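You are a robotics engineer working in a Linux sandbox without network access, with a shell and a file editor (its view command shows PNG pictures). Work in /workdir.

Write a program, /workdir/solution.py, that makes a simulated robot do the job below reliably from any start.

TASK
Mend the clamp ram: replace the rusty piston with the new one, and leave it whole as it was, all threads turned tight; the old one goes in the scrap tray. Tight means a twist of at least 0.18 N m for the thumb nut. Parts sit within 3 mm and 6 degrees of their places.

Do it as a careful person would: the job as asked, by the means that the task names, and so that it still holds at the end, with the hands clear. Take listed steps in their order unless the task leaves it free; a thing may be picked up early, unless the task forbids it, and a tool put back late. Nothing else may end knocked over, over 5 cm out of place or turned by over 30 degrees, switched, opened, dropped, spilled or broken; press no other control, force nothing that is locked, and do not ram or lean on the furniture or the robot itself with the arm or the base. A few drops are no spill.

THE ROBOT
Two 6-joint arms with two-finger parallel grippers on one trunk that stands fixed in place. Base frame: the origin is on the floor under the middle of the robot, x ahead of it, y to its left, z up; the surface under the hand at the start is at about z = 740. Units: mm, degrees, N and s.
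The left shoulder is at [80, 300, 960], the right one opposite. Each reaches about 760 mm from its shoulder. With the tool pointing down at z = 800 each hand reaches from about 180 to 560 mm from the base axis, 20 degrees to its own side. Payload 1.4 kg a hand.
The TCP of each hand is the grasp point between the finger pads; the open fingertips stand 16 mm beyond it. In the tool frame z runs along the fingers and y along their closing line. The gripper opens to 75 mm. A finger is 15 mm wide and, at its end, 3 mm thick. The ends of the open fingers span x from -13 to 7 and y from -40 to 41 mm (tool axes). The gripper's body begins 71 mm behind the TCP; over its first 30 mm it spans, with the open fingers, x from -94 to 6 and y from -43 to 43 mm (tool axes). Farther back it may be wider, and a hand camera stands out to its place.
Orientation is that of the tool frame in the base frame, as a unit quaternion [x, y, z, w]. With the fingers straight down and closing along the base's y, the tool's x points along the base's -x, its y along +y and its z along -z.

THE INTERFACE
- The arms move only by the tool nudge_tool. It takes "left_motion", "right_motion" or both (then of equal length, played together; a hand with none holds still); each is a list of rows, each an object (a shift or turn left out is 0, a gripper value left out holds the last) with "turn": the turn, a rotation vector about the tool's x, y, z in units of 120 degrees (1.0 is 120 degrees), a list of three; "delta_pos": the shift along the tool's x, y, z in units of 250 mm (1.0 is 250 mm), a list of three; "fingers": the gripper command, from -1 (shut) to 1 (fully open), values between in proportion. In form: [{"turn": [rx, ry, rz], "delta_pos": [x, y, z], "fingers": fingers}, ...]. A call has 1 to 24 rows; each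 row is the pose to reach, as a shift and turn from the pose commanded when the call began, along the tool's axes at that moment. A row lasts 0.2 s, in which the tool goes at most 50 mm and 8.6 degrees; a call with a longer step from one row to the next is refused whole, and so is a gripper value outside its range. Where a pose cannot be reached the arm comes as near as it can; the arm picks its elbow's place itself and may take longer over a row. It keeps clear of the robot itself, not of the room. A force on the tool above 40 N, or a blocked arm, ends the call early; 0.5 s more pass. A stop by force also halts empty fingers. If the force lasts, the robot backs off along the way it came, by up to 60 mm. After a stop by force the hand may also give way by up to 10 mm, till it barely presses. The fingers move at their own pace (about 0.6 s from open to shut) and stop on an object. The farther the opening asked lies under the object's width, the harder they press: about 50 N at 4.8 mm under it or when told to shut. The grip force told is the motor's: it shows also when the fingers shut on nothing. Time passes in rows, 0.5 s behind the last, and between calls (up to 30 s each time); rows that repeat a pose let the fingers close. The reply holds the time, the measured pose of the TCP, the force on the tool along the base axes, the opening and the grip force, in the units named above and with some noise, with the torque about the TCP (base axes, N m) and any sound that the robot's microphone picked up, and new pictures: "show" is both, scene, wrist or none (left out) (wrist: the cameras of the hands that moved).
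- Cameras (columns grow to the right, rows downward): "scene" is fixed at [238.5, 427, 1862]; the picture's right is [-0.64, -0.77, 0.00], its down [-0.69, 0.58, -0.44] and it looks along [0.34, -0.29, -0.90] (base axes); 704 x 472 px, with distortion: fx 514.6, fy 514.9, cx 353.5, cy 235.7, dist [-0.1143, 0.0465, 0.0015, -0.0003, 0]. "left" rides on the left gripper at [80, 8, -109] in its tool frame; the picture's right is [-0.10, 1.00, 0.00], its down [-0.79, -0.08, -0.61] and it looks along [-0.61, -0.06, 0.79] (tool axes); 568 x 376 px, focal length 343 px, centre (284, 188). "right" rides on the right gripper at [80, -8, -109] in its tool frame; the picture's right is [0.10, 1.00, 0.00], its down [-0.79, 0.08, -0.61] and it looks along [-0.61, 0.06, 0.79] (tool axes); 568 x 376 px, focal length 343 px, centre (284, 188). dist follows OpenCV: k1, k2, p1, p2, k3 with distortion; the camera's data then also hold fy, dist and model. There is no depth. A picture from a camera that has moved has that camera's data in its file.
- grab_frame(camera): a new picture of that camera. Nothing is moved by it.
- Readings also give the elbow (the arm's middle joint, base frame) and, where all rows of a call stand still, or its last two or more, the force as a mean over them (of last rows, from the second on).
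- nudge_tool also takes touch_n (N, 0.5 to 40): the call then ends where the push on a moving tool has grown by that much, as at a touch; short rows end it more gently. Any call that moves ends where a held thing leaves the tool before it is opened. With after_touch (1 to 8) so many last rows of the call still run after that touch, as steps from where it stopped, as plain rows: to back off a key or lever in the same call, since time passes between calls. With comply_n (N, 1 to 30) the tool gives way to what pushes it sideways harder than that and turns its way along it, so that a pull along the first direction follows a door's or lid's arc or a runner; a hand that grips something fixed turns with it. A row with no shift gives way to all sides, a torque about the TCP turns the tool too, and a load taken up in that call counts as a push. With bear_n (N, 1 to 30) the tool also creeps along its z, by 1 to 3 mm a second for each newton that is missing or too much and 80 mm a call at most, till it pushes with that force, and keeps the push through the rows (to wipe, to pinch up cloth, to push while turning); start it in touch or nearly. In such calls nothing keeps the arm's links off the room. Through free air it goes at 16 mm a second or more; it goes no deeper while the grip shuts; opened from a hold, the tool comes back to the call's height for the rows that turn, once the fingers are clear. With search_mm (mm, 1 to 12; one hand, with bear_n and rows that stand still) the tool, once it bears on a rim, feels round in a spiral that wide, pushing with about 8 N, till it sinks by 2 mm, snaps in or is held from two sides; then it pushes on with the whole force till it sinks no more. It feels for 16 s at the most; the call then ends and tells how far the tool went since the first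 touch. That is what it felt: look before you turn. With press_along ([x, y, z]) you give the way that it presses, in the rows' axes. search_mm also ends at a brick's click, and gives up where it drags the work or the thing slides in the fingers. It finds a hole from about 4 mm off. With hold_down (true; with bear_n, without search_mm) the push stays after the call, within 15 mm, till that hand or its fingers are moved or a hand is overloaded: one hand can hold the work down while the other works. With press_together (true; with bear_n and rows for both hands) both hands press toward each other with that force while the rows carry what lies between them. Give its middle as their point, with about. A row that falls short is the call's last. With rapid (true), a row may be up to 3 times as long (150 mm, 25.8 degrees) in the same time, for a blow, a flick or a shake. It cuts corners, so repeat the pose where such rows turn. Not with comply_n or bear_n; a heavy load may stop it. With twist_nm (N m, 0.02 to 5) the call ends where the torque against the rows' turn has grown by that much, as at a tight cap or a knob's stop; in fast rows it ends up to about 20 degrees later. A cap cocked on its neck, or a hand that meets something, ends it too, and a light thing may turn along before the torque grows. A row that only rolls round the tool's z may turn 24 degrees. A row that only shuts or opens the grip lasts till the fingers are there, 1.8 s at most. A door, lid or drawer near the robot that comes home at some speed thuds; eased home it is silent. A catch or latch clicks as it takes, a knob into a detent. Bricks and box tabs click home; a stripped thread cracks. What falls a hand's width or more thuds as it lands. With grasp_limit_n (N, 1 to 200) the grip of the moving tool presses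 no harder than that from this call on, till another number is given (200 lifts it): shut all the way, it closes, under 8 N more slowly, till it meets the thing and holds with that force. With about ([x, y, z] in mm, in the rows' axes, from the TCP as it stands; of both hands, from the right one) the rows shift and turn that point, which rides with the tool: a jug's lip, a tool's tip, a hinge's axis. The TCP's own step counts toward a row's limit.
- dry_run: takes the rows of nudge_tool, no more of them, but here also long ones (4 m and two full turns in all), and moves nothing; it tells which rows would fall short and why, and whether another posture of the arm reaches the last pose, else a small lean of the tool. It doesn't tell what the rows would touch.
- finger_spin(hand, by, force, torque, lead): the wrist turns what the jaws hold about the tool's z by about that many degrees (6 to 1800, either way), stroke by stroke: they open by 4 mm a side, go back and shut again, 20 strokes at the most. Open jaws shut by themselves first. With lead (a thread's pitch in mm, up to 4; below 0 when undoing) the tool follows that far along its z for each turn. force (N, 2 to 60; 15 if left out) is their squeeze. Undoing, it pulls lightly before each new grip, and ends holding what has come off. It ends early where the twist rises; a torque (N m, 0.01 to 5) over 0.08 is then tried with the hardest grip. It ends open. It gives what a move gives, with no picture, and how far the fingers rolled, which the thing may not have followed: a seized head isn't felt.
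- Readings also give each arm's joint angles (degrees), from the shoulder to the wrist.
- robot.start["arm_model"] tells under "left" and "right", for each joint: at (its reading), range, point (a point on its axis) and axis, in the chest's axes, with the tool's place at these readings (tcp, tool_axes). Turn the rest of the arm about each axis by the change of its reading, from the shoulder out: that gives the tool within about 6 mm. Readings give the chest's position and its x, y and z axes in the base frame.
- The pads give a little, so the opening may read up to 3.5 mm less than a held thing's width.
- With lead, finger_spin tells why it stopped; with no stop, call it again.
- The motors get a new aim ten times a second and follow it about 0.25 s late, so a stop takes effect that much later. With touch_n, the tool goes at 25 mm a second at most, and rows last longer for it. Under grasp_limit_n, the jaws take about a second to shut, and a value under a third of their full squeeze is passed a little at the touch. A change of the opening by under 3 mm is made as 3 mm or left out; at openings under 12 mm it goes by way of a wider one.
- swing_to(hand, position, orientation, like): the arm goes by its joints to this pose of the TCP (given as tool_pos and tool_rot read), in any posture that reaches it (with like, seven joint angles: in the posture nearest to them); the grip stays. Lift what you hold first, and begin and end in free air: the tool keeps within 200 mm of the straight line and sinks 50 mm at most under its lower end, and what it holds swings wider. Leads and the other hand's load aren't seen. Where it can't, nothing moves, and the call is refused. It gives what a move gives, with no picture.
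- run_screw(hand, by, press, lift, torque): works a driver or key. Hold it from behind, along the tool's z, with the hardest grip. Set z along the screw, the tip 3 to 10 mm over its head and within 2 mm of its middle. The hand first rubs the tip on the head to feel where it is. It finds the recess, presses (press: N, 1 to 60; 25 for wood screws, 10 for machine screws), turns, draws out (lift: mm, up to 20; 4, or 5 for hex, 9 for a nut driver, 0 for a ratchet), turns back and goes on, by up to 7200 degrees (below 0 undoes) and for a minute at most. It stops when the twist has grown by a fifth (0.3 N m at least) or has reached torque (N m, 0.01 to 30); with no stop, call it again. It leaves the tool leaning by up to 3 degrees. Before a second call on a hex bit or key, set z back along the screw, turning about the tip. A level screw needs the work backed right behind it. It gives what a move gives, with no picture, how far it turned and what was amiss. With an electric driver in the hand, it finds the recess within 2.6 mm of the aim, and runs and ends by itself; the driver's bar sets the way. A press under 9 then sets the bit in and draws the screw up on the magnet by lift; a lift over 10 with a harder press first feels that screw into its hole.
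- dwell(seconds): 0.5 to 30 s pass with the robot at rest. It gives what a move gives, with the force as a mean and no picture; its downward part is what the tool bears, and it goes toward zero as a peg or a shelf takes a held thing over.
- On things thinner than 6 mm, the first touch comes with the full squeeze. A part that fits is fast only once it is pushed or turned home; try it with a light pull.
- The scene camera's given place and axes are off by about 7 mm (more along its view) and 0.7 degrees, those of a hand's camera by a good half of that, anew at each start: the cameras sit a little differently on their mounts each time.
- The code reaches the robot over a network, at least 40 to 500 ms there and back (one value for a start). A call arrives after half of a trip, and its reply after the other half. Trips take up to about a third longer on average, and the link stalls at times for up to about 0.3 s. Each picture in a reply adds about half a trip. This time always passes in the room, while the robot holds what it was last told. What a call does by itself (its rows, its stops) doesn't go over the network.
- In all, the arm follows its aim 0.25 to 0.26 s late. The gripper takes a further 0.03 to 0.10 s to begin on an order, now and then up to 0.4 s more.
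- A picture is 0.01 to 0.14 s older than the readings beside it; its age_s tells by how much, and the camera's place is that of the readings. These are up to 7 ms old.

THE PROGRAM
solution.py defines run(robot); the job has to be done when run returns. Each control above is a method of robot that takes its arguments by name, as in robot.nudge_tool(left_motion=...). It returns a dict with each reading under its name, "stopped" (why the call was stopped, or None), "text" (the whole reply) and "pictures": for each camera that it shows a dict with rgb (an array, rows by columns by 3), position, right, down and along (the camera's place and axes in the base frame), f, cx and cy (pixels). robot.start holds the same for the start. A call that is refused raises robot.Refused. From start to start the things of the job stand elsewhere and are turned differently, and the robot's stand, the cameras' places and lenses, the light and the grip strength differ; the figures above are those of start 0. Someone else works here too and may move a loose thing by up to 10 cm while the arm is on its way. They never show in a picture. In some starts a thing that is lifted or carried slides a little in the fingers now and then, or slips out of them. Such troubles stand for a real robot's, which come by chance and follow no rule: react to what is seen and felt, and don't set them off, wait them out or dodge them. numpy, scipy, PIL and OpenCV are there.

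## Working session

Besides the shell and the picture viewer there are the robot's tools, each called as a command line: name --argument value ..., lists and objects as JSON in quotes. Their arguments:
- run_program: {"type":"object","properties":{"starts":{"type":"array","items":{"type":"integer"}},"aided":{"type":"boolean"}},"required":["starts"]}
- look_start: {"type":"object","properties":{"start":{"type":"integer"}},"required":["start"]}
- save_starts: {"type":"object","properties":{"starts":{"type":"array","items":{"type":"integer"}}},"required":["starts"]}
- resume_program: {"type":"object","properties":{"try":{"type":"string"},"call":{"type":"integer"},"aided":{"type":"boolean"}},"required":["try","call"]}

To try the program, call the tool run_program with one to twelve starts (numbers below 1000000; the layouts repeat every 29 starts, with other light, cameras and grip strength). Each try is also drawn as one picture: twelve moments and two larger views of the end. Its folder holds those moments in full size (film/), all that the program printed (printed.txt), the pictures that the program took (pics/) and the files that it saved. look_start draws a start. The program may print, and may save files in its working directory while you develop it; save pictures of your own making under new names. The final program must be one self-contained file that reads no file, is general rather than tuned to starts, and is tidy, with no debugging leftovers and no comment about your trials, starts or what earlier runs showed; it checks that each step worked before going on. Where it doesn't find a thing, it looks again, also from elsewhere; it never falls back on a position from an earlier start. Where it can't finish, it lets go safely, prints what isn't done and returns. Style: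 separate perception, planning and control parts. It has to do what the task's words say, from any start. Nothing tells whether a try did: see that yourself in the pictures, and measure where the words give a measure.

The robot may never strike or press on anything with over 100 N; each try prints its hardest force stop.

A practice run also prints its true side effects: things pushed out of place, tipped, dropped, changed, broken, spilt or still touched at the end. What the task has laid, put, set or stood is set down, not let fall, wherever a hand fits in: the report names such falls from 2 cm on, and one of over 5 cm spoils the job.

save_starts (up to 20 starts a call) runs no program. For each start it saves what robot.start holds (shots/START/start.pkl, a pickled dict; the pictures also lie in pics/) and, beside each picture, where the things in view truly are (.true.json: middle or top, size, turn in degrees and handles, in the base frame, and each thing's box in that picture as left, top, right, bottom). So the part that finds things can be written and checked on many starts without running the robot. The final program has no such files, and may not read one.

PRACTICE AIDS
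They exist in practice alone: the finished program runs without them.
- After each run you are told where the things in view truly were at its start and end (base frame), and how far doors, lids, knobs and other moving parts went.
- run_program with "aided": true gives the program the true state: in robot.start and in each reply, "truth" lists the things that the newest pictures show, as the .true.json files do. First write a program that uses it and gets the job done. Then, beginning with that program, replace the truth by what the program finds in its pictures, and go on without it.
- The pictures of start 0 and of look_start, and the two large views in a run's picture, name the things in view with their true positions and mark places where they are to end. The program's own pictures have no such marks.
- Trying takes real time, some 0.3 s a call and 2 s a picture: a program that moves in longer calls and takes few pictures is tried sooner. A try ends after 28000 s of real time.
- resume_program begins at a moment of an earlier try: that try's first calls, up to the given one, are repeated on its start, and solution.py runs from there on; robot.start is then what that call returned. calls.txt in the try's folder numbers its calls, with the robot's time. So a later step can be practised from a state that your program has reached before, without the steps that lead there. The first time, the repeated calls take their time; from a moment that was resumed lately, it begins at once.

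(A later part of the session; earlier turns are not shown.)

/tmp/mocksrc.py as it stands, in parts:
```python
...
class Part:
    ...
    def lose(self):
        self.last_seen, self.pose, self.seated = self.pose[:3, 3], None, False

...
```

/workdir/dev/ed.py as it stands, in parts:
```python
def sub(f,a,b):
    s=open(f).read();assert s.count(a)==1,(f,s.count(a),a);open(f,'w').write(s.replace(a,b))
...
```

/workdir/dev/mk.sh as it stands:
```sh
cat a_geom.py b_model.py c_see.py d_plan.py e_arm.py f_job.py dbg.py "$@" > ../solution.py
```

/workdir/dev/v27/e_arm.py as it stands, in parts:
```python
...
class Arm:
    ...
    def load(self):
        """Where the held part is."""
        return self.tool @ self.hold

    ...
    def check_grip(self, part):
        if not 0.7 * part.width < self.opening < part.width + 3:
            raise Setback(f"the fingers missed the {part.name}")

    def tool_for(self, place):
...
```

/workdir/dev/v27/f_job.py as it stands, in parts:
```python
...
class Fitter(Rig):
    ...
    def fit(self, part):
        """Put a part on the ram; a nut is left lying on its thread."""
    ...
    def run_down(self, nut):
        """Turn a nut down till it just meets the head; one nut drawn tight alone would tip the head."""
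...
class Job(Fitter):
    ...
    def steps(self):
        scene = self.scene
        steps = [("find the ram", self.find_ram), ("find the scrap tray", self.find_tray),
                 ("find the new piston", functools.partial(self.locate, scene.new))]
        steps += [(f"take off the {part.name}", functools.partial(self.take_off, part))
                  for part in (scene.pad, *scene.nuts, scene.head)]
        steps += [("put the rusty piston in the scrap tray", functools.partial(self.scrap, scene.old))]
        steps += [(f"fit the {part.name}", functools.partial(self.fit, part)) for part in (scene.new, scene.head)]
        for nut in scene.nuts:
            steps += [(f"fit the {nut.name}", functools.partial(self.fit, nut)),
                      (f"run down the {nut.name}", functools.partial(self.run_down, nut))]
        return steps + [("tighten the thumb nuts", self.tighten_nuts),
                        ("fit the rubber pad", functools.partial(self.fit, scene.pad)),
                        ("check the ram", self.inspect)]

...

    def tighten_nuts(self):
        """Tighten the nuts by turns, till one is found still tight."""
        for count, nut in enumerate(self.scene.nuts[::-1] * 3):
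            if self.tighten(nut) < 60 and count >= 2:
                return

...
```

```bash
cd /workdir; for r in runs/030_start*; do echo $r; grep -a "DONE\|Setback\|PICK\|PARK\|DROP\|cand\|option\|true new\|Error" $r/printed.txt | cut -c1-150; done | head -230
```

```text
runs/030_start41
DONE 0 True 50.4
cand 1.0 [  65. -298.    0.]
   option 0.0 [  49.55 -300.64    1.08] 89.98 0.87 315 0.94
cand 0.95 [  68. -304.    0.]
   option 0.0 [  49.61 -300.53    1.04] 89.98 0.81 301 0.9
DONE 1 True 54.7
cand 0.11 [221. 170.   0.]
   option 0.0 [226.11 168.97   1.08] -0.0 0.32 50 0.02
   option 0.0 [244.99 175.09 -11.25] 0.01 0.28 40 0.07
   option 97.0 [213.79 133.96  22.43] -97.56 0.57 129 0.06
   option 97.0 [214.02 163.92  22.34] -97.6 0.47 127 0.07
   option 97.0 [226.47 131.46  10.53] -97.54 0.59 135 0.06
   option 97.0 [214.6  170.92   9.44] -133.18 0.4 105 0.08
   option 80.0 [216.88 153.23  19.46] 100.59 0.52 155 0.06
   option 80.0 [232.74 165.66  18.88] 99.13 0.44 135 0.06
   option 80.0 [229.44 145.53   7.79] 100.81 0.51 147 0.06
   option 80.0 [246.84 168.97   6.65] 99.1 0.46 144 0.07
   option 55.0 [219.52 148.24  17.18] 137.59 0.77 143 0.0
   option 55.0 [220.42 197.3   17.43] -139.71 0.75 106 0.03
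cand 0.09 [  2. 419.   0.]
   option 0.0 [  3.51 412.65  -0.22] 0.0 0.04 8 0.04
   option 0.0 [  7.46 420.13 -12.09] -0.0 0.04 8 0.05
   option 97.0 [ 16.62 404.6   21.21] -3.86 0.21 62 0.08
   option 97.0 [-13.11 418.53  21.36] 164.74 0.09 24 0.1
   option 97.0 [  9.58 411.13   9.06] -3.73 0.2 56 0.08
   option 97.0 [-18.61 425.12   9.39] 168.0 0.1 28 0.13
   option 80.0 [ 14.35 406.06  18.44] -174.84 0.24 64 0.08
   option 80.0 [-21.88 392.37  18.27] -4.06 0.21 49 0.05
   option 80.0 [ 19.07 412.33   6.5 ] -174.84 0.25 66 0.08
   option 80.0 [-16.88 398.65   6.33] -4.05 0.21 51 0.05
   option 55.0 [  7.4  407.55  15.61] -158.57 0.38 73 0.08
   option 55.0 [-13.45 407.32  15.31] -19.92 0.19 48 0.09
   option 55.0 [ -8.62 413.62   3.35] -20.04 0.19 49 0.09
   option 55.0 [  9.15 414.     3.38] -158.48 0.39 73 0.09
cand 0.39 [140. 122.   0.]
   option 0.0 [142.42 120.95  -2.36] 0.01 0.75 127 0.0
cand 0.21 [278.  95.   0.]
   option 0.0 [295.8  105.98 -12.88] 0.0 0.67 92 0.14
   option 97.0 [271.93 106.99  10.06] 177.49 0.81 127 0.14
   option 97.0 [294.54 116.38  10.6 ] -1.8 0.59 109 0.03
cand 0.16 [ -97. -109.    0.]
   option 0.0 [ -92.55 -109.61   -0.04] 0.02 0.22 19 0.02
   option 0.0 [ -93.4  -124.64  -11.76] 0.01 0.22 19 0.13
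   option 97.0 [ -90.55 -107.1    21.44] 1.78 0.49 41 0.0
   option 97.0 [-108.89  -81.14   20.66] -179.64 0.25 22 0.0
   option 97.0 [-109.59 -102.23    9.1 ] 179.41 0.24 34 0.39
   option 97.0 [ -91.41 -133.32    9.97] 0.28 0.54 35 0.0
   option 80.0 [ -89.36 -101.6    19.07] 177.67 0.47 26 0.34
   option 80.0 [ -89.25 -105.61   18.78] 177.96 0.45 29 0.0
   option 80.0 [ -89.99 -110.58    6.87] 178.48 0.46 30 0.0
   option 80.0 [ -89.99 -111.11    6.84] 178.4 0.46 30 0.0
   option 55.0 [ -93.68 -130.88   15.87] 87.19 0.65 59 0.0
   option 55.0 [ -93.66 -130.54   16.13] 87.2 0.65 58 0.0
   option 55.0 [ -94.51 -140.14    3.9 ] 87.18 0.68 63 0.0
   option 55.0 [ -94.51 -139.72    3.9 ] 87.18 0.66 62 0.0
cand 0.53 [140. 128.   0.]
   option 0.0 [156.15 118.8   -2.29] -0.0 0.92 202 0.91
cand 0.32 [143. 128.   0.]
   option 0.0 [154.94 119.02  -4.09] 0.03 0.96 204 0.96
      true new piston [152. 121.  64.] 134.0 0 mine [154.9 119.   59.9] 0.03 0.0
DONE 2 True 130.2
PICK rubber pad left -30.0 0.0 tilt 0.0
PARK [-10. 150.   0.] 0.0
DONE 3 True 158.8
PICK rubber pad left -0.16 0.0 tilt 0.0
DONE 4 True 196.3
PICK rubber pad left -30.0 0.0 tilt 0.0
PARK [-10. 150.   0.] 0.0
DONE 5 True 225.3
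PICK new piston left -14.97 8.0 tilt 0.0
      true new piston [152. 121.  64.] 134.0 0 mine [154.7 120.5  61.1] 0.02 0.0
      true new piston [152. 121.  64.] 134.0 0 mine [154.8 120.1  62.8] 0.01 0.0
      true new piston [152. 121.  64.] 134.0 0 mine [154.1 120.4  64.7] 0.01 0.0
      true new piston [151. 121.  92.] 134.0 0 mine [153.8 120.2  92.5] -104.79 0.06
DROP new piston 40 [128.31 149.03  40.57]
DONE 6 True 249.5
cand 0.4 [110. 152.   0.]
   option 0.0 [ 97.23 152.66   0.92] -0.0 0.29 56 0.0
   option 97.0 [116.54 151.36  18.68] 0.96 0.59 171 0.73
   option 97.0 [116.07 151.38  19.67] 0.92 0.6 172 0.73
   option 80.0 [110.92 151.38  18.35] 179.35 0.57 147 0.75
   option 80.0 [110.58 151.11  18.72] 179.22 0.59 158 0.75
   option 55.0 [115.02 163.03  15.24] 178.64 0.55 114 0.11
   option 55.0 [102.36 152.89  15.47] -174.98 0.42 88 0.56
cand 0.14 [278.  95.   0.]
   option 0.0 [311.74  90.44 -11.34] 0.03 0.31 45 0.13
   option 97.0 [271.   110.23   8.15] 173.23 0.55 94 0.07
   option 97.0 [278.33  97.66   9.79] 168.39 0.4 66 0.15
   option 80.0 [273.52  94.93   6.32] 113.68 0.41 113 0.19
   option 80.0 [301.47  86.56   7.  ] 137.09 0.46 88 0.19
   option 55.0 [272.76  96.33   3.29] 132.98 0.56 96 0.09
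   option 55.0 [268.6   97.13   2.97] 71.39 0.29 94 0.18
cand 0.13 [236. 407.   0.]
   option 0.0 [246.25 412.79   0.99] -0.0 0.26 41 0.13
   option 0.0 [258.51 422.68 -11.31] -0.02 0.26 41 0.13
   option 97.0 [230.65 392.28  21.9 ] -153.19 0.43 71 0.0
   option 97.0 [236.52 417.21  21.92] 93.62 0.34 100 0.11
   option 97.0 [241.34 400.82   9.86] -153.19 0.43 71 0.01
   option 97.0 [243.37 433.84   9.47] 104.7 0.38 105 0.12
   option 80.0 [249.56 402.44  19.17] -171.9 0.46 79 0.02
   option 80.0 [248.97 401.93  19.78] -171.96 0.45 78 0.02
   option 80.0 [261.39 411.73   7.26] -171.75 0.4 70 0.02
   option 80.0 [265.84 411.96   7.95] -102.78 0.4 108 0.07
   option 55.0 [238.53 413.47  16.05] -121.82 0.49 82 0.1
   option 55.0 [216.33 389.76  14.81] 14.32 0.37 103 0.15
   option 55.0 [227.66 398.52   3.42] 14.35 0.39 110 0.16
   option 55.0 [245.59 428.84   4.08] -119.72 0.51 78 0.0
cand 0.41 [110. 146.   0.]
   option 0.0 [114.1  151.33   0.24] -0.02 0.3 62 0.25
   option 97.0 [ 90.98 151.76  22.15] -177.39 0.39 121 0.77
   option 97.0 [114.55 153.46  21.57] 6.7 0.55 173 0.76
   option 80.0 [110.19 151.6   19.66] 179.91 0.59 185 0.75
   option 80.0 [110.26 151.57  19.52] 179.94 0.6 188 0.75
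   option 55.0 [107.11 155.9   16.03] 168.28 0.55 120 0.5
   option 55.0 [ 99.79 161.15  15.28] -108.02 0.34 90 0.34
cand 0.29 [-94.  38.   0.]
   option 0.0 [-85.72  46.4   -0.3 ] -0.0 0.14 14 0.03
   option 0.0 [-87.81  37.65 -12.08] -0.0 0.15 16 0.03
   option 97.0 [-83.82  31.87  22.1 ] -132.01 0.19 50 0.34
   option 97.0 [-94.1   32.9   19.98] -149.45 0.26 54 0.47
   option 97.0 [-107.62   45.73    9.47] 177.26 0.26 23 0.48
   option 97.0 [-108.05   39.25    9.4 ] 178.36 0.24 22 0.49
   option 80.0 [-85.73  31.14  19.01] 176.72 0.35 19 0.0
   option 80.0 [-85.34  40.9   18.8 ] 179.35 0.4 22 0.52
   option 80.0 [-86.91  33.23   6.89] -179.85 0.3 28 0.54
   option 80.0 [-88.04  37.22   6.63] 179.88 0.34 24 0.53
   option 55.0 [-91.24  37.82  15.49] 81.08 0.64 44 0.16
   option 55.0 [-91.21  25.1   15.73] 80.94 0.62 56 0.0
   option 55.0 [-94.03  15.77   3.78] 80.86 0.61 61 0.0
   option 55.0 [-94.04  15.63   3.75] 80.85 0.61 61 0.0
cand 0.09 [224. 143.   0.]
   option 0.0 [229.27 146.28  -0.08] 0.0 0.39 65 0.01
   option 0.0 [240.21 140.74 -11.85] 0.02 0.42 72 0.02
   option 97.0 [228.62 136.29  21.95] 163.01 0.45 64 0.0
   option 97.0 [218.36 172.89  21.42] 95.97 0.4 91 0.08
   option 97.0 [228.36 174.27   9.67] 96.03 0.44 90 0.07
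   option 97.0 [213.26 125.51   8.78] 160.43 0.52 99 0.04
   option 80.0 [219.96 156.3   19.77] -98.92 0.32 94 0.06
   option 80.0 [220.66 185.61  18.77] -98.69 0.57 92 0.0
   option 80.0 [230.96 168.29   6.85] -98.88 0.41 95 0.06
   option 80.0 [210.08 140.23   6.3 ] -15.15 0.29 75 0.13
   option 55.0 [222.56 104.46  18.12] 128.49 0.74 129 0.0
   option 55.0 [222.54 107.44  18.38] 128.98 0.75 129 0.0
      true new piston [ 48. 151.  26.] 107.0 83 mine [ 47.2 151.6  30.6] 179.94 80.0
DONE 7 True 288.2
PICK rubber pad left 0.04 0.0 tilt 0.0
DROP rubber pad 48.0 [  1.91 233.2   56.46]
DONE 8 True 339.8
cand 0.98 [-28. 230.   0.]
   option 0.0 [-19.1  230.84  -0.03] 0.0 0.4 21 0.93
   option 83.0 [ -8.69 235.33  14.1 ] -165.31 0.97 79 0.99
   option 83.0 [ -8.65 235.33  14.02] -165.33 0.97 79 0.99
cand 0.99 [-25. 233.   0.]
   option 0.0 [-20.38 231.97   0.49] -0.01 0.41 24 0.94
   option 83.0 [ -9.2  235.09  14.1 ] -164.97 0.94 82 0.99
   option 83.0 [ -9.19 235.08  14.08] -164.97 0.94 82 0.99
PICK rubber pad left 15.03 38.0 tilt 83.0
PARK [-10. 230.   0.] 0.0
PICK rubber pad left 14.98 0.0 tilt 0.0
DONE 9 True 427.0
PICK new piston left -0.06 38.0 tilt 80.0
      true new piston [ 38. 152.  14.] 70.0 97 mine [ 38.7 153.1  30.4] 179.93 80.0
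      true new piston [ 38. 152.  14.] 70.0 97 mine [ 37.5 152.6  30.8] -179.7 80.0
      true new piston [ 38. 152.  14.] 70.0 97 mine [ 33.  155.6  30.8] 176.39 80.0
Setback: the fingers missed the new piston
PICK new piston left -3.61 38.0 tilt 80.0
      true new piston [ 38. 152.  14.] 70.0 97 mine [ 32.5 149.5  31.5] 179.35 80.0
      true new piston [ 38. 152.  14.] 70.0 97 mine [ 32.2 152.9  30.4] -179.65 80.0
      true new piston [ 38. 152.  14.] 70.0 97 mine [ 37.1 153.   29.7] 179.86 80.0
Setback: the fingers missed the new piston
PICK new piston left -0.14 38.0 tilt 80.0
      true new piston [ 38. 152.  14.] 70.0 97 mine [ 30.6 153.6  28.7] -179.24 80.0
      true new piston [ 38. 152.  14.] 70.0 97 mine [ 43.8 152.7  23.9] 179.66 80.0
      true new piston [ 38. 152.  14.] 70.0 97 mine [ 45.7 152.9  23.6] 179.15 80.0
Setback: the fingers missed the new piston
PICK new piston left -0.85 38.0 tilt 80.0
      true new piston [ 42. 151.  13.] 73.0 97 mine [ 44.5 152.4  21.4] 179.83 80.0
      true new piston [ 42. 151.  13.] 73.0 97 mine [ 44.9 150.7  21.8] 179.43 80.0
      true new piston [ 42. 151.  13.] 73.0 97 mine [ 50.4 150.6  23. ] 178.43 80.0
Setback: the fingers missed the new piston
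PICK new piston left -1.57 38.0 tilt 80.0
      true new piston [ 45. 151.  13.] 73.0 97 mine [ 44.9 151.8  20.9] 179.74 80.0
      true new piston [ 45. 151.  13.] 73.0 97 mine [ 44.2 150.2  22.2] 179.44 80.0
      true new piston [ 45. 151.  13.] 73.0 97 mine [ 50.2 150.2  23.3] 178.81 80.0
Setback: the fingers missed the new piston
PICK new piston left -1.19 38.0 tilt 80.0
      true new piston [ 47. 151.  13.] 72.0 97 mine [ 43.8 151.3  23.2] 178.33 80.0
      true new piston [ 47. 151.  13.] 72.0 97 mine [ 45.5 150.2  23.1] 178.5 80.0
      true new piston [ 47. 151.  13.] 72.0 97 mine [ 55.6 146.9  22.9] -178.85 80.0
Setback: the fingers missed the new piston
PICK new piston left 1.15 38.0 tilt 80.0
      true new piston [ 54. 148.  13.] 73.0 97 mine [ 58.3 153.5  20.4] 177.86 80.0
      true new piston [ 54. 148.  13.] 73.0 97 mine [ 66.4 151.7  17.7] 177.04 80.0
      true new piston [ 54. 148.  13.] 73.0 97 mine [ 62.4 150.4  23.1] 174.45 80.0
Setback: the fingers missed the new piston
DONE 10 False 573.8
runs/030_start45
DONE 0 True 45.2
cand 0.98 [  68. -298.    0.]
   option 0.0 [  50.01 -300.69    0.72] 89.94 0.84 268 0.93
cand 0.97 [  68. -304.    0.]
   option 0.0 [  49.49 -300.52    1.34] 89.92 0.79 276 0.91
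DONE 1 True 49.3
cand 0.28 [-28. 167.   0.]
   option 0.0 [-18.63 164.26  -0.07] -0.0 0.93 183 0.93
cand 0.5 [-115.   56.    0.]
   option 0.0 [-109.82   52.15  -11.92] 0.04 0.25 52 0.42
   option 97.0 [-116.97   36.33    8.38] -110.47 0.26 79 0.44
   option 97.0 [-112.     60.88    9.73] 100.42 0.28 72 0.27
   option 80.0 [-97.99  52.31   4.9 ] 173.14 0.34 110 0.5
   option 80.0 [-114.24   38.56    7.09] 81.11 0.25 68 0.31
   option 55.0 [-114.1    33.98    4.06] 85.85 0.35 52 0.29
   option 55.0 [-124.25   39.06    3.9 ] 46.12 0.22 47 0.45
cand 0.34 [-28. 170.   0.]
   option 0.0 [-17.31 163.12  -1.77] 0.02 0.96 214 0.89
      true new piston [-19. 164.  64.] -130.0 0 mine [-17.3 163.1  62.2] 0.02 0.0
DONE 2 True 64.7
PICK rubber pad left -30.0 8.0 tilt 0.0
PARK [-10. 250.   0.] 0.0
DONE 3 True 113.1
PICK rubber pad left 29.99 0.0 tilt 0.0
DONE 4 True 144.3
PICK rubber pad left -30.0 8.0 tilt 0.0
PARK [-10. 250.   0.] 0.0
DONE 5 True 173.7
PICK new piston left 0.02 0.0 tilt 0.0
      true new piston [-19. 164.  64.] -130.0 0 mine [-17.9 163.9  62.3] 0.02 0.0
      true new piston [-19. 164.  64.] -130.0 0 mine [-19.9 164.4  64.7] 0.03 0.0
      true new piston [-19. 164.  64.] -130.0 0 mine [-20.2 164.4  65.3] 0.02 0.0
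```

```bash
cd /workdir/dev; cat > /tmp/e.py <<'EOF'
from ed import *
sub('e_arm.py','''part.width + 3:
            raise Setback''','''part.width + 3:
            part.lose()
            raise Setback''')
sub('f_job.py','''        for nut in scene.nuts:
            steps += [(f"fit the {nut.name}", functools.partial(self.fit, nut)),
                      (f"run down the {nut.name}", functools.partial(self.run_down, nut))]
''','''        steps += [(f"screw on the {nut.name}", functools.partial(self.screw_on, nut)) for nut in scene.nuts]
''')
sub('f_job.py','''    def tighten_nuts(self):
        """Tighten the nuts by turns, till one is found still tight."""
        for count, nut in enumerate(self.scene.nuts[::-1] * 3):
''','''    def screw_on(self, nut):
        self.fit(nut)
        if nut.level > 1:
            self.run_down(nut)

    def tighten_nuts(self):
        """Tighten the nuts by turns, till one is found still tight."""
        for count, nut in enumerate(self.scene.nuts[::-1] * 3):
            self.screw_on(nut)
''')
EOF
PYTHONPATH=. python3 /tmp/e.py; sh mk.sh x0.py x1.py; python3 - <<'EOF'
import pickle,glob,json
import numpy as np
for l in range(29):
    T={t['name']:t.get('centre',t.get('top')) for f in glob.glob(f'/workdir/shots/{l}/pics/*.true.json') for t in json.load(open(f))['things']}
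    print(l,T['ram barrel'][:2],T.get('new piston'),np.array(T.get('new piston',[0,0]))[:2]-T['ram barrel'][:2],T.get('ram leaflet'))
EOF
```

```text
0 [485.0, 110.0] [613.0, 127.0, 816.0] [128.  17.] None
1 [335.0, 110.0] [331.0, 247.0, 816.0] [ -4. 137.] [695.0, 352.0, 873.0]
2 [385.0, 110.0] [381.0, 267.0, 816.0] [ -4. 157.] [738.0, 479.0, 873.0]
3 [435.0, 110.0] [464.0, 341.0, 816.0] [ 29. 231.] [793.0, 430.0, 873.0]
4 [435.0, 110.0] [446.0, 345.0, 816.0] [ 11. 235.] [797.0, 449.0, 873.0]
5 [335.0, 110.0] [456.0, 311.0, 816.0] [121. 201.] [707.0, 456.0, 873.0]
6 [485.0, 110.0] [531.0, 249.0, 816.0] [ 46. 139.] None
7 [435.0, 10.0] [445.0, 220.0, 816.0] [ 10. 210.] [800.0, 362.0, 873.0]
8 [435.0, 160.0] [529.0, 94.0, 816.0] [ 94. -66.] [802.0, 487.0, 873.0]
9 [485.0, 160.0] [634.0, 366.0, 816.0] [149. 206.] None
10 [435.0, 110.0] [567.0, 155.0, 816.0] [132.  45.] [795.0, 369.0, 873.0]
11 [385.0, 160.0] [329.0, 282.0, 816.0] [-56. 122.] [749.0, 458.0, 873.0]
12 [385.0, 110.0] [537.0, 231.0, 816.0] [152. 121.] [746.0, 418.0, 873.0]
13 [435.0, 10.0] [501.0, 199.0, 816.0] [ 66. 189.] [782.0, 291.0, 873.0]
14 [435.0, 60.0] [501.0, 216.0, 816.0] [ 66. 156.] [794.0, 377.0, 873.0]
15 [435.0, 60.0] [464.0, 206.0, 816.0] [ 29. 146.] [801.0, 358.0, 873.0]
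16 [485.0, 110.0] [466.0, 274.0, 816.0] [-19. 164.] None
17 [485.0, 160.0] [634.0, 455.0, 816.0] [149. 295.] None
18 [485.0, 160.0] [579.0, 261.0, 816.0] [ 94. 101.] None
19 [435.0, 60.0] [422.0, 184.0, 816.0] [-13. 124.] [814.0, 406.0, 873.0]
20 [435.0, 60.0] [461.0, 298.0, 816.0] [ 26. 238.] [795.0, 373.0, 873.0]
21 [435.0, 160.0] [502.0, 281.0, 816.0] [ 67. 121.] None
22 [435.0, 110.0] [543.0, 254.0, 816.0] [108. 144.] [788.0, 408.0, 873.0]
23 [435.0, 110.0] [541.0, 208.0, 816.0] [106.  98.] [789.0, 472.0, 873.0]
24 [385.0, 10.0] [520.0, 43.0, 816.0] [135.  33.] [747.0, 320.0, 873.0]
25 [435.0, 160.0] [463.0, 324.0, 816.0] [ 28. 164.] [792.0, 376.0, 873.0]
26 [335.0, 110.0] [500.0, 293.0, 816.0] [165. 183.] [684.0, 449.0, 873.0]
27 [385.0, 110.0] [362.0, 275.0, 816.0] [-23. 165.] [733.0, 399.0, 873.0]
28 [385.0, 110.0] [513.0, 375.0, 816.0] [128. 265.] [745.0, 387.0, 873.0]
```

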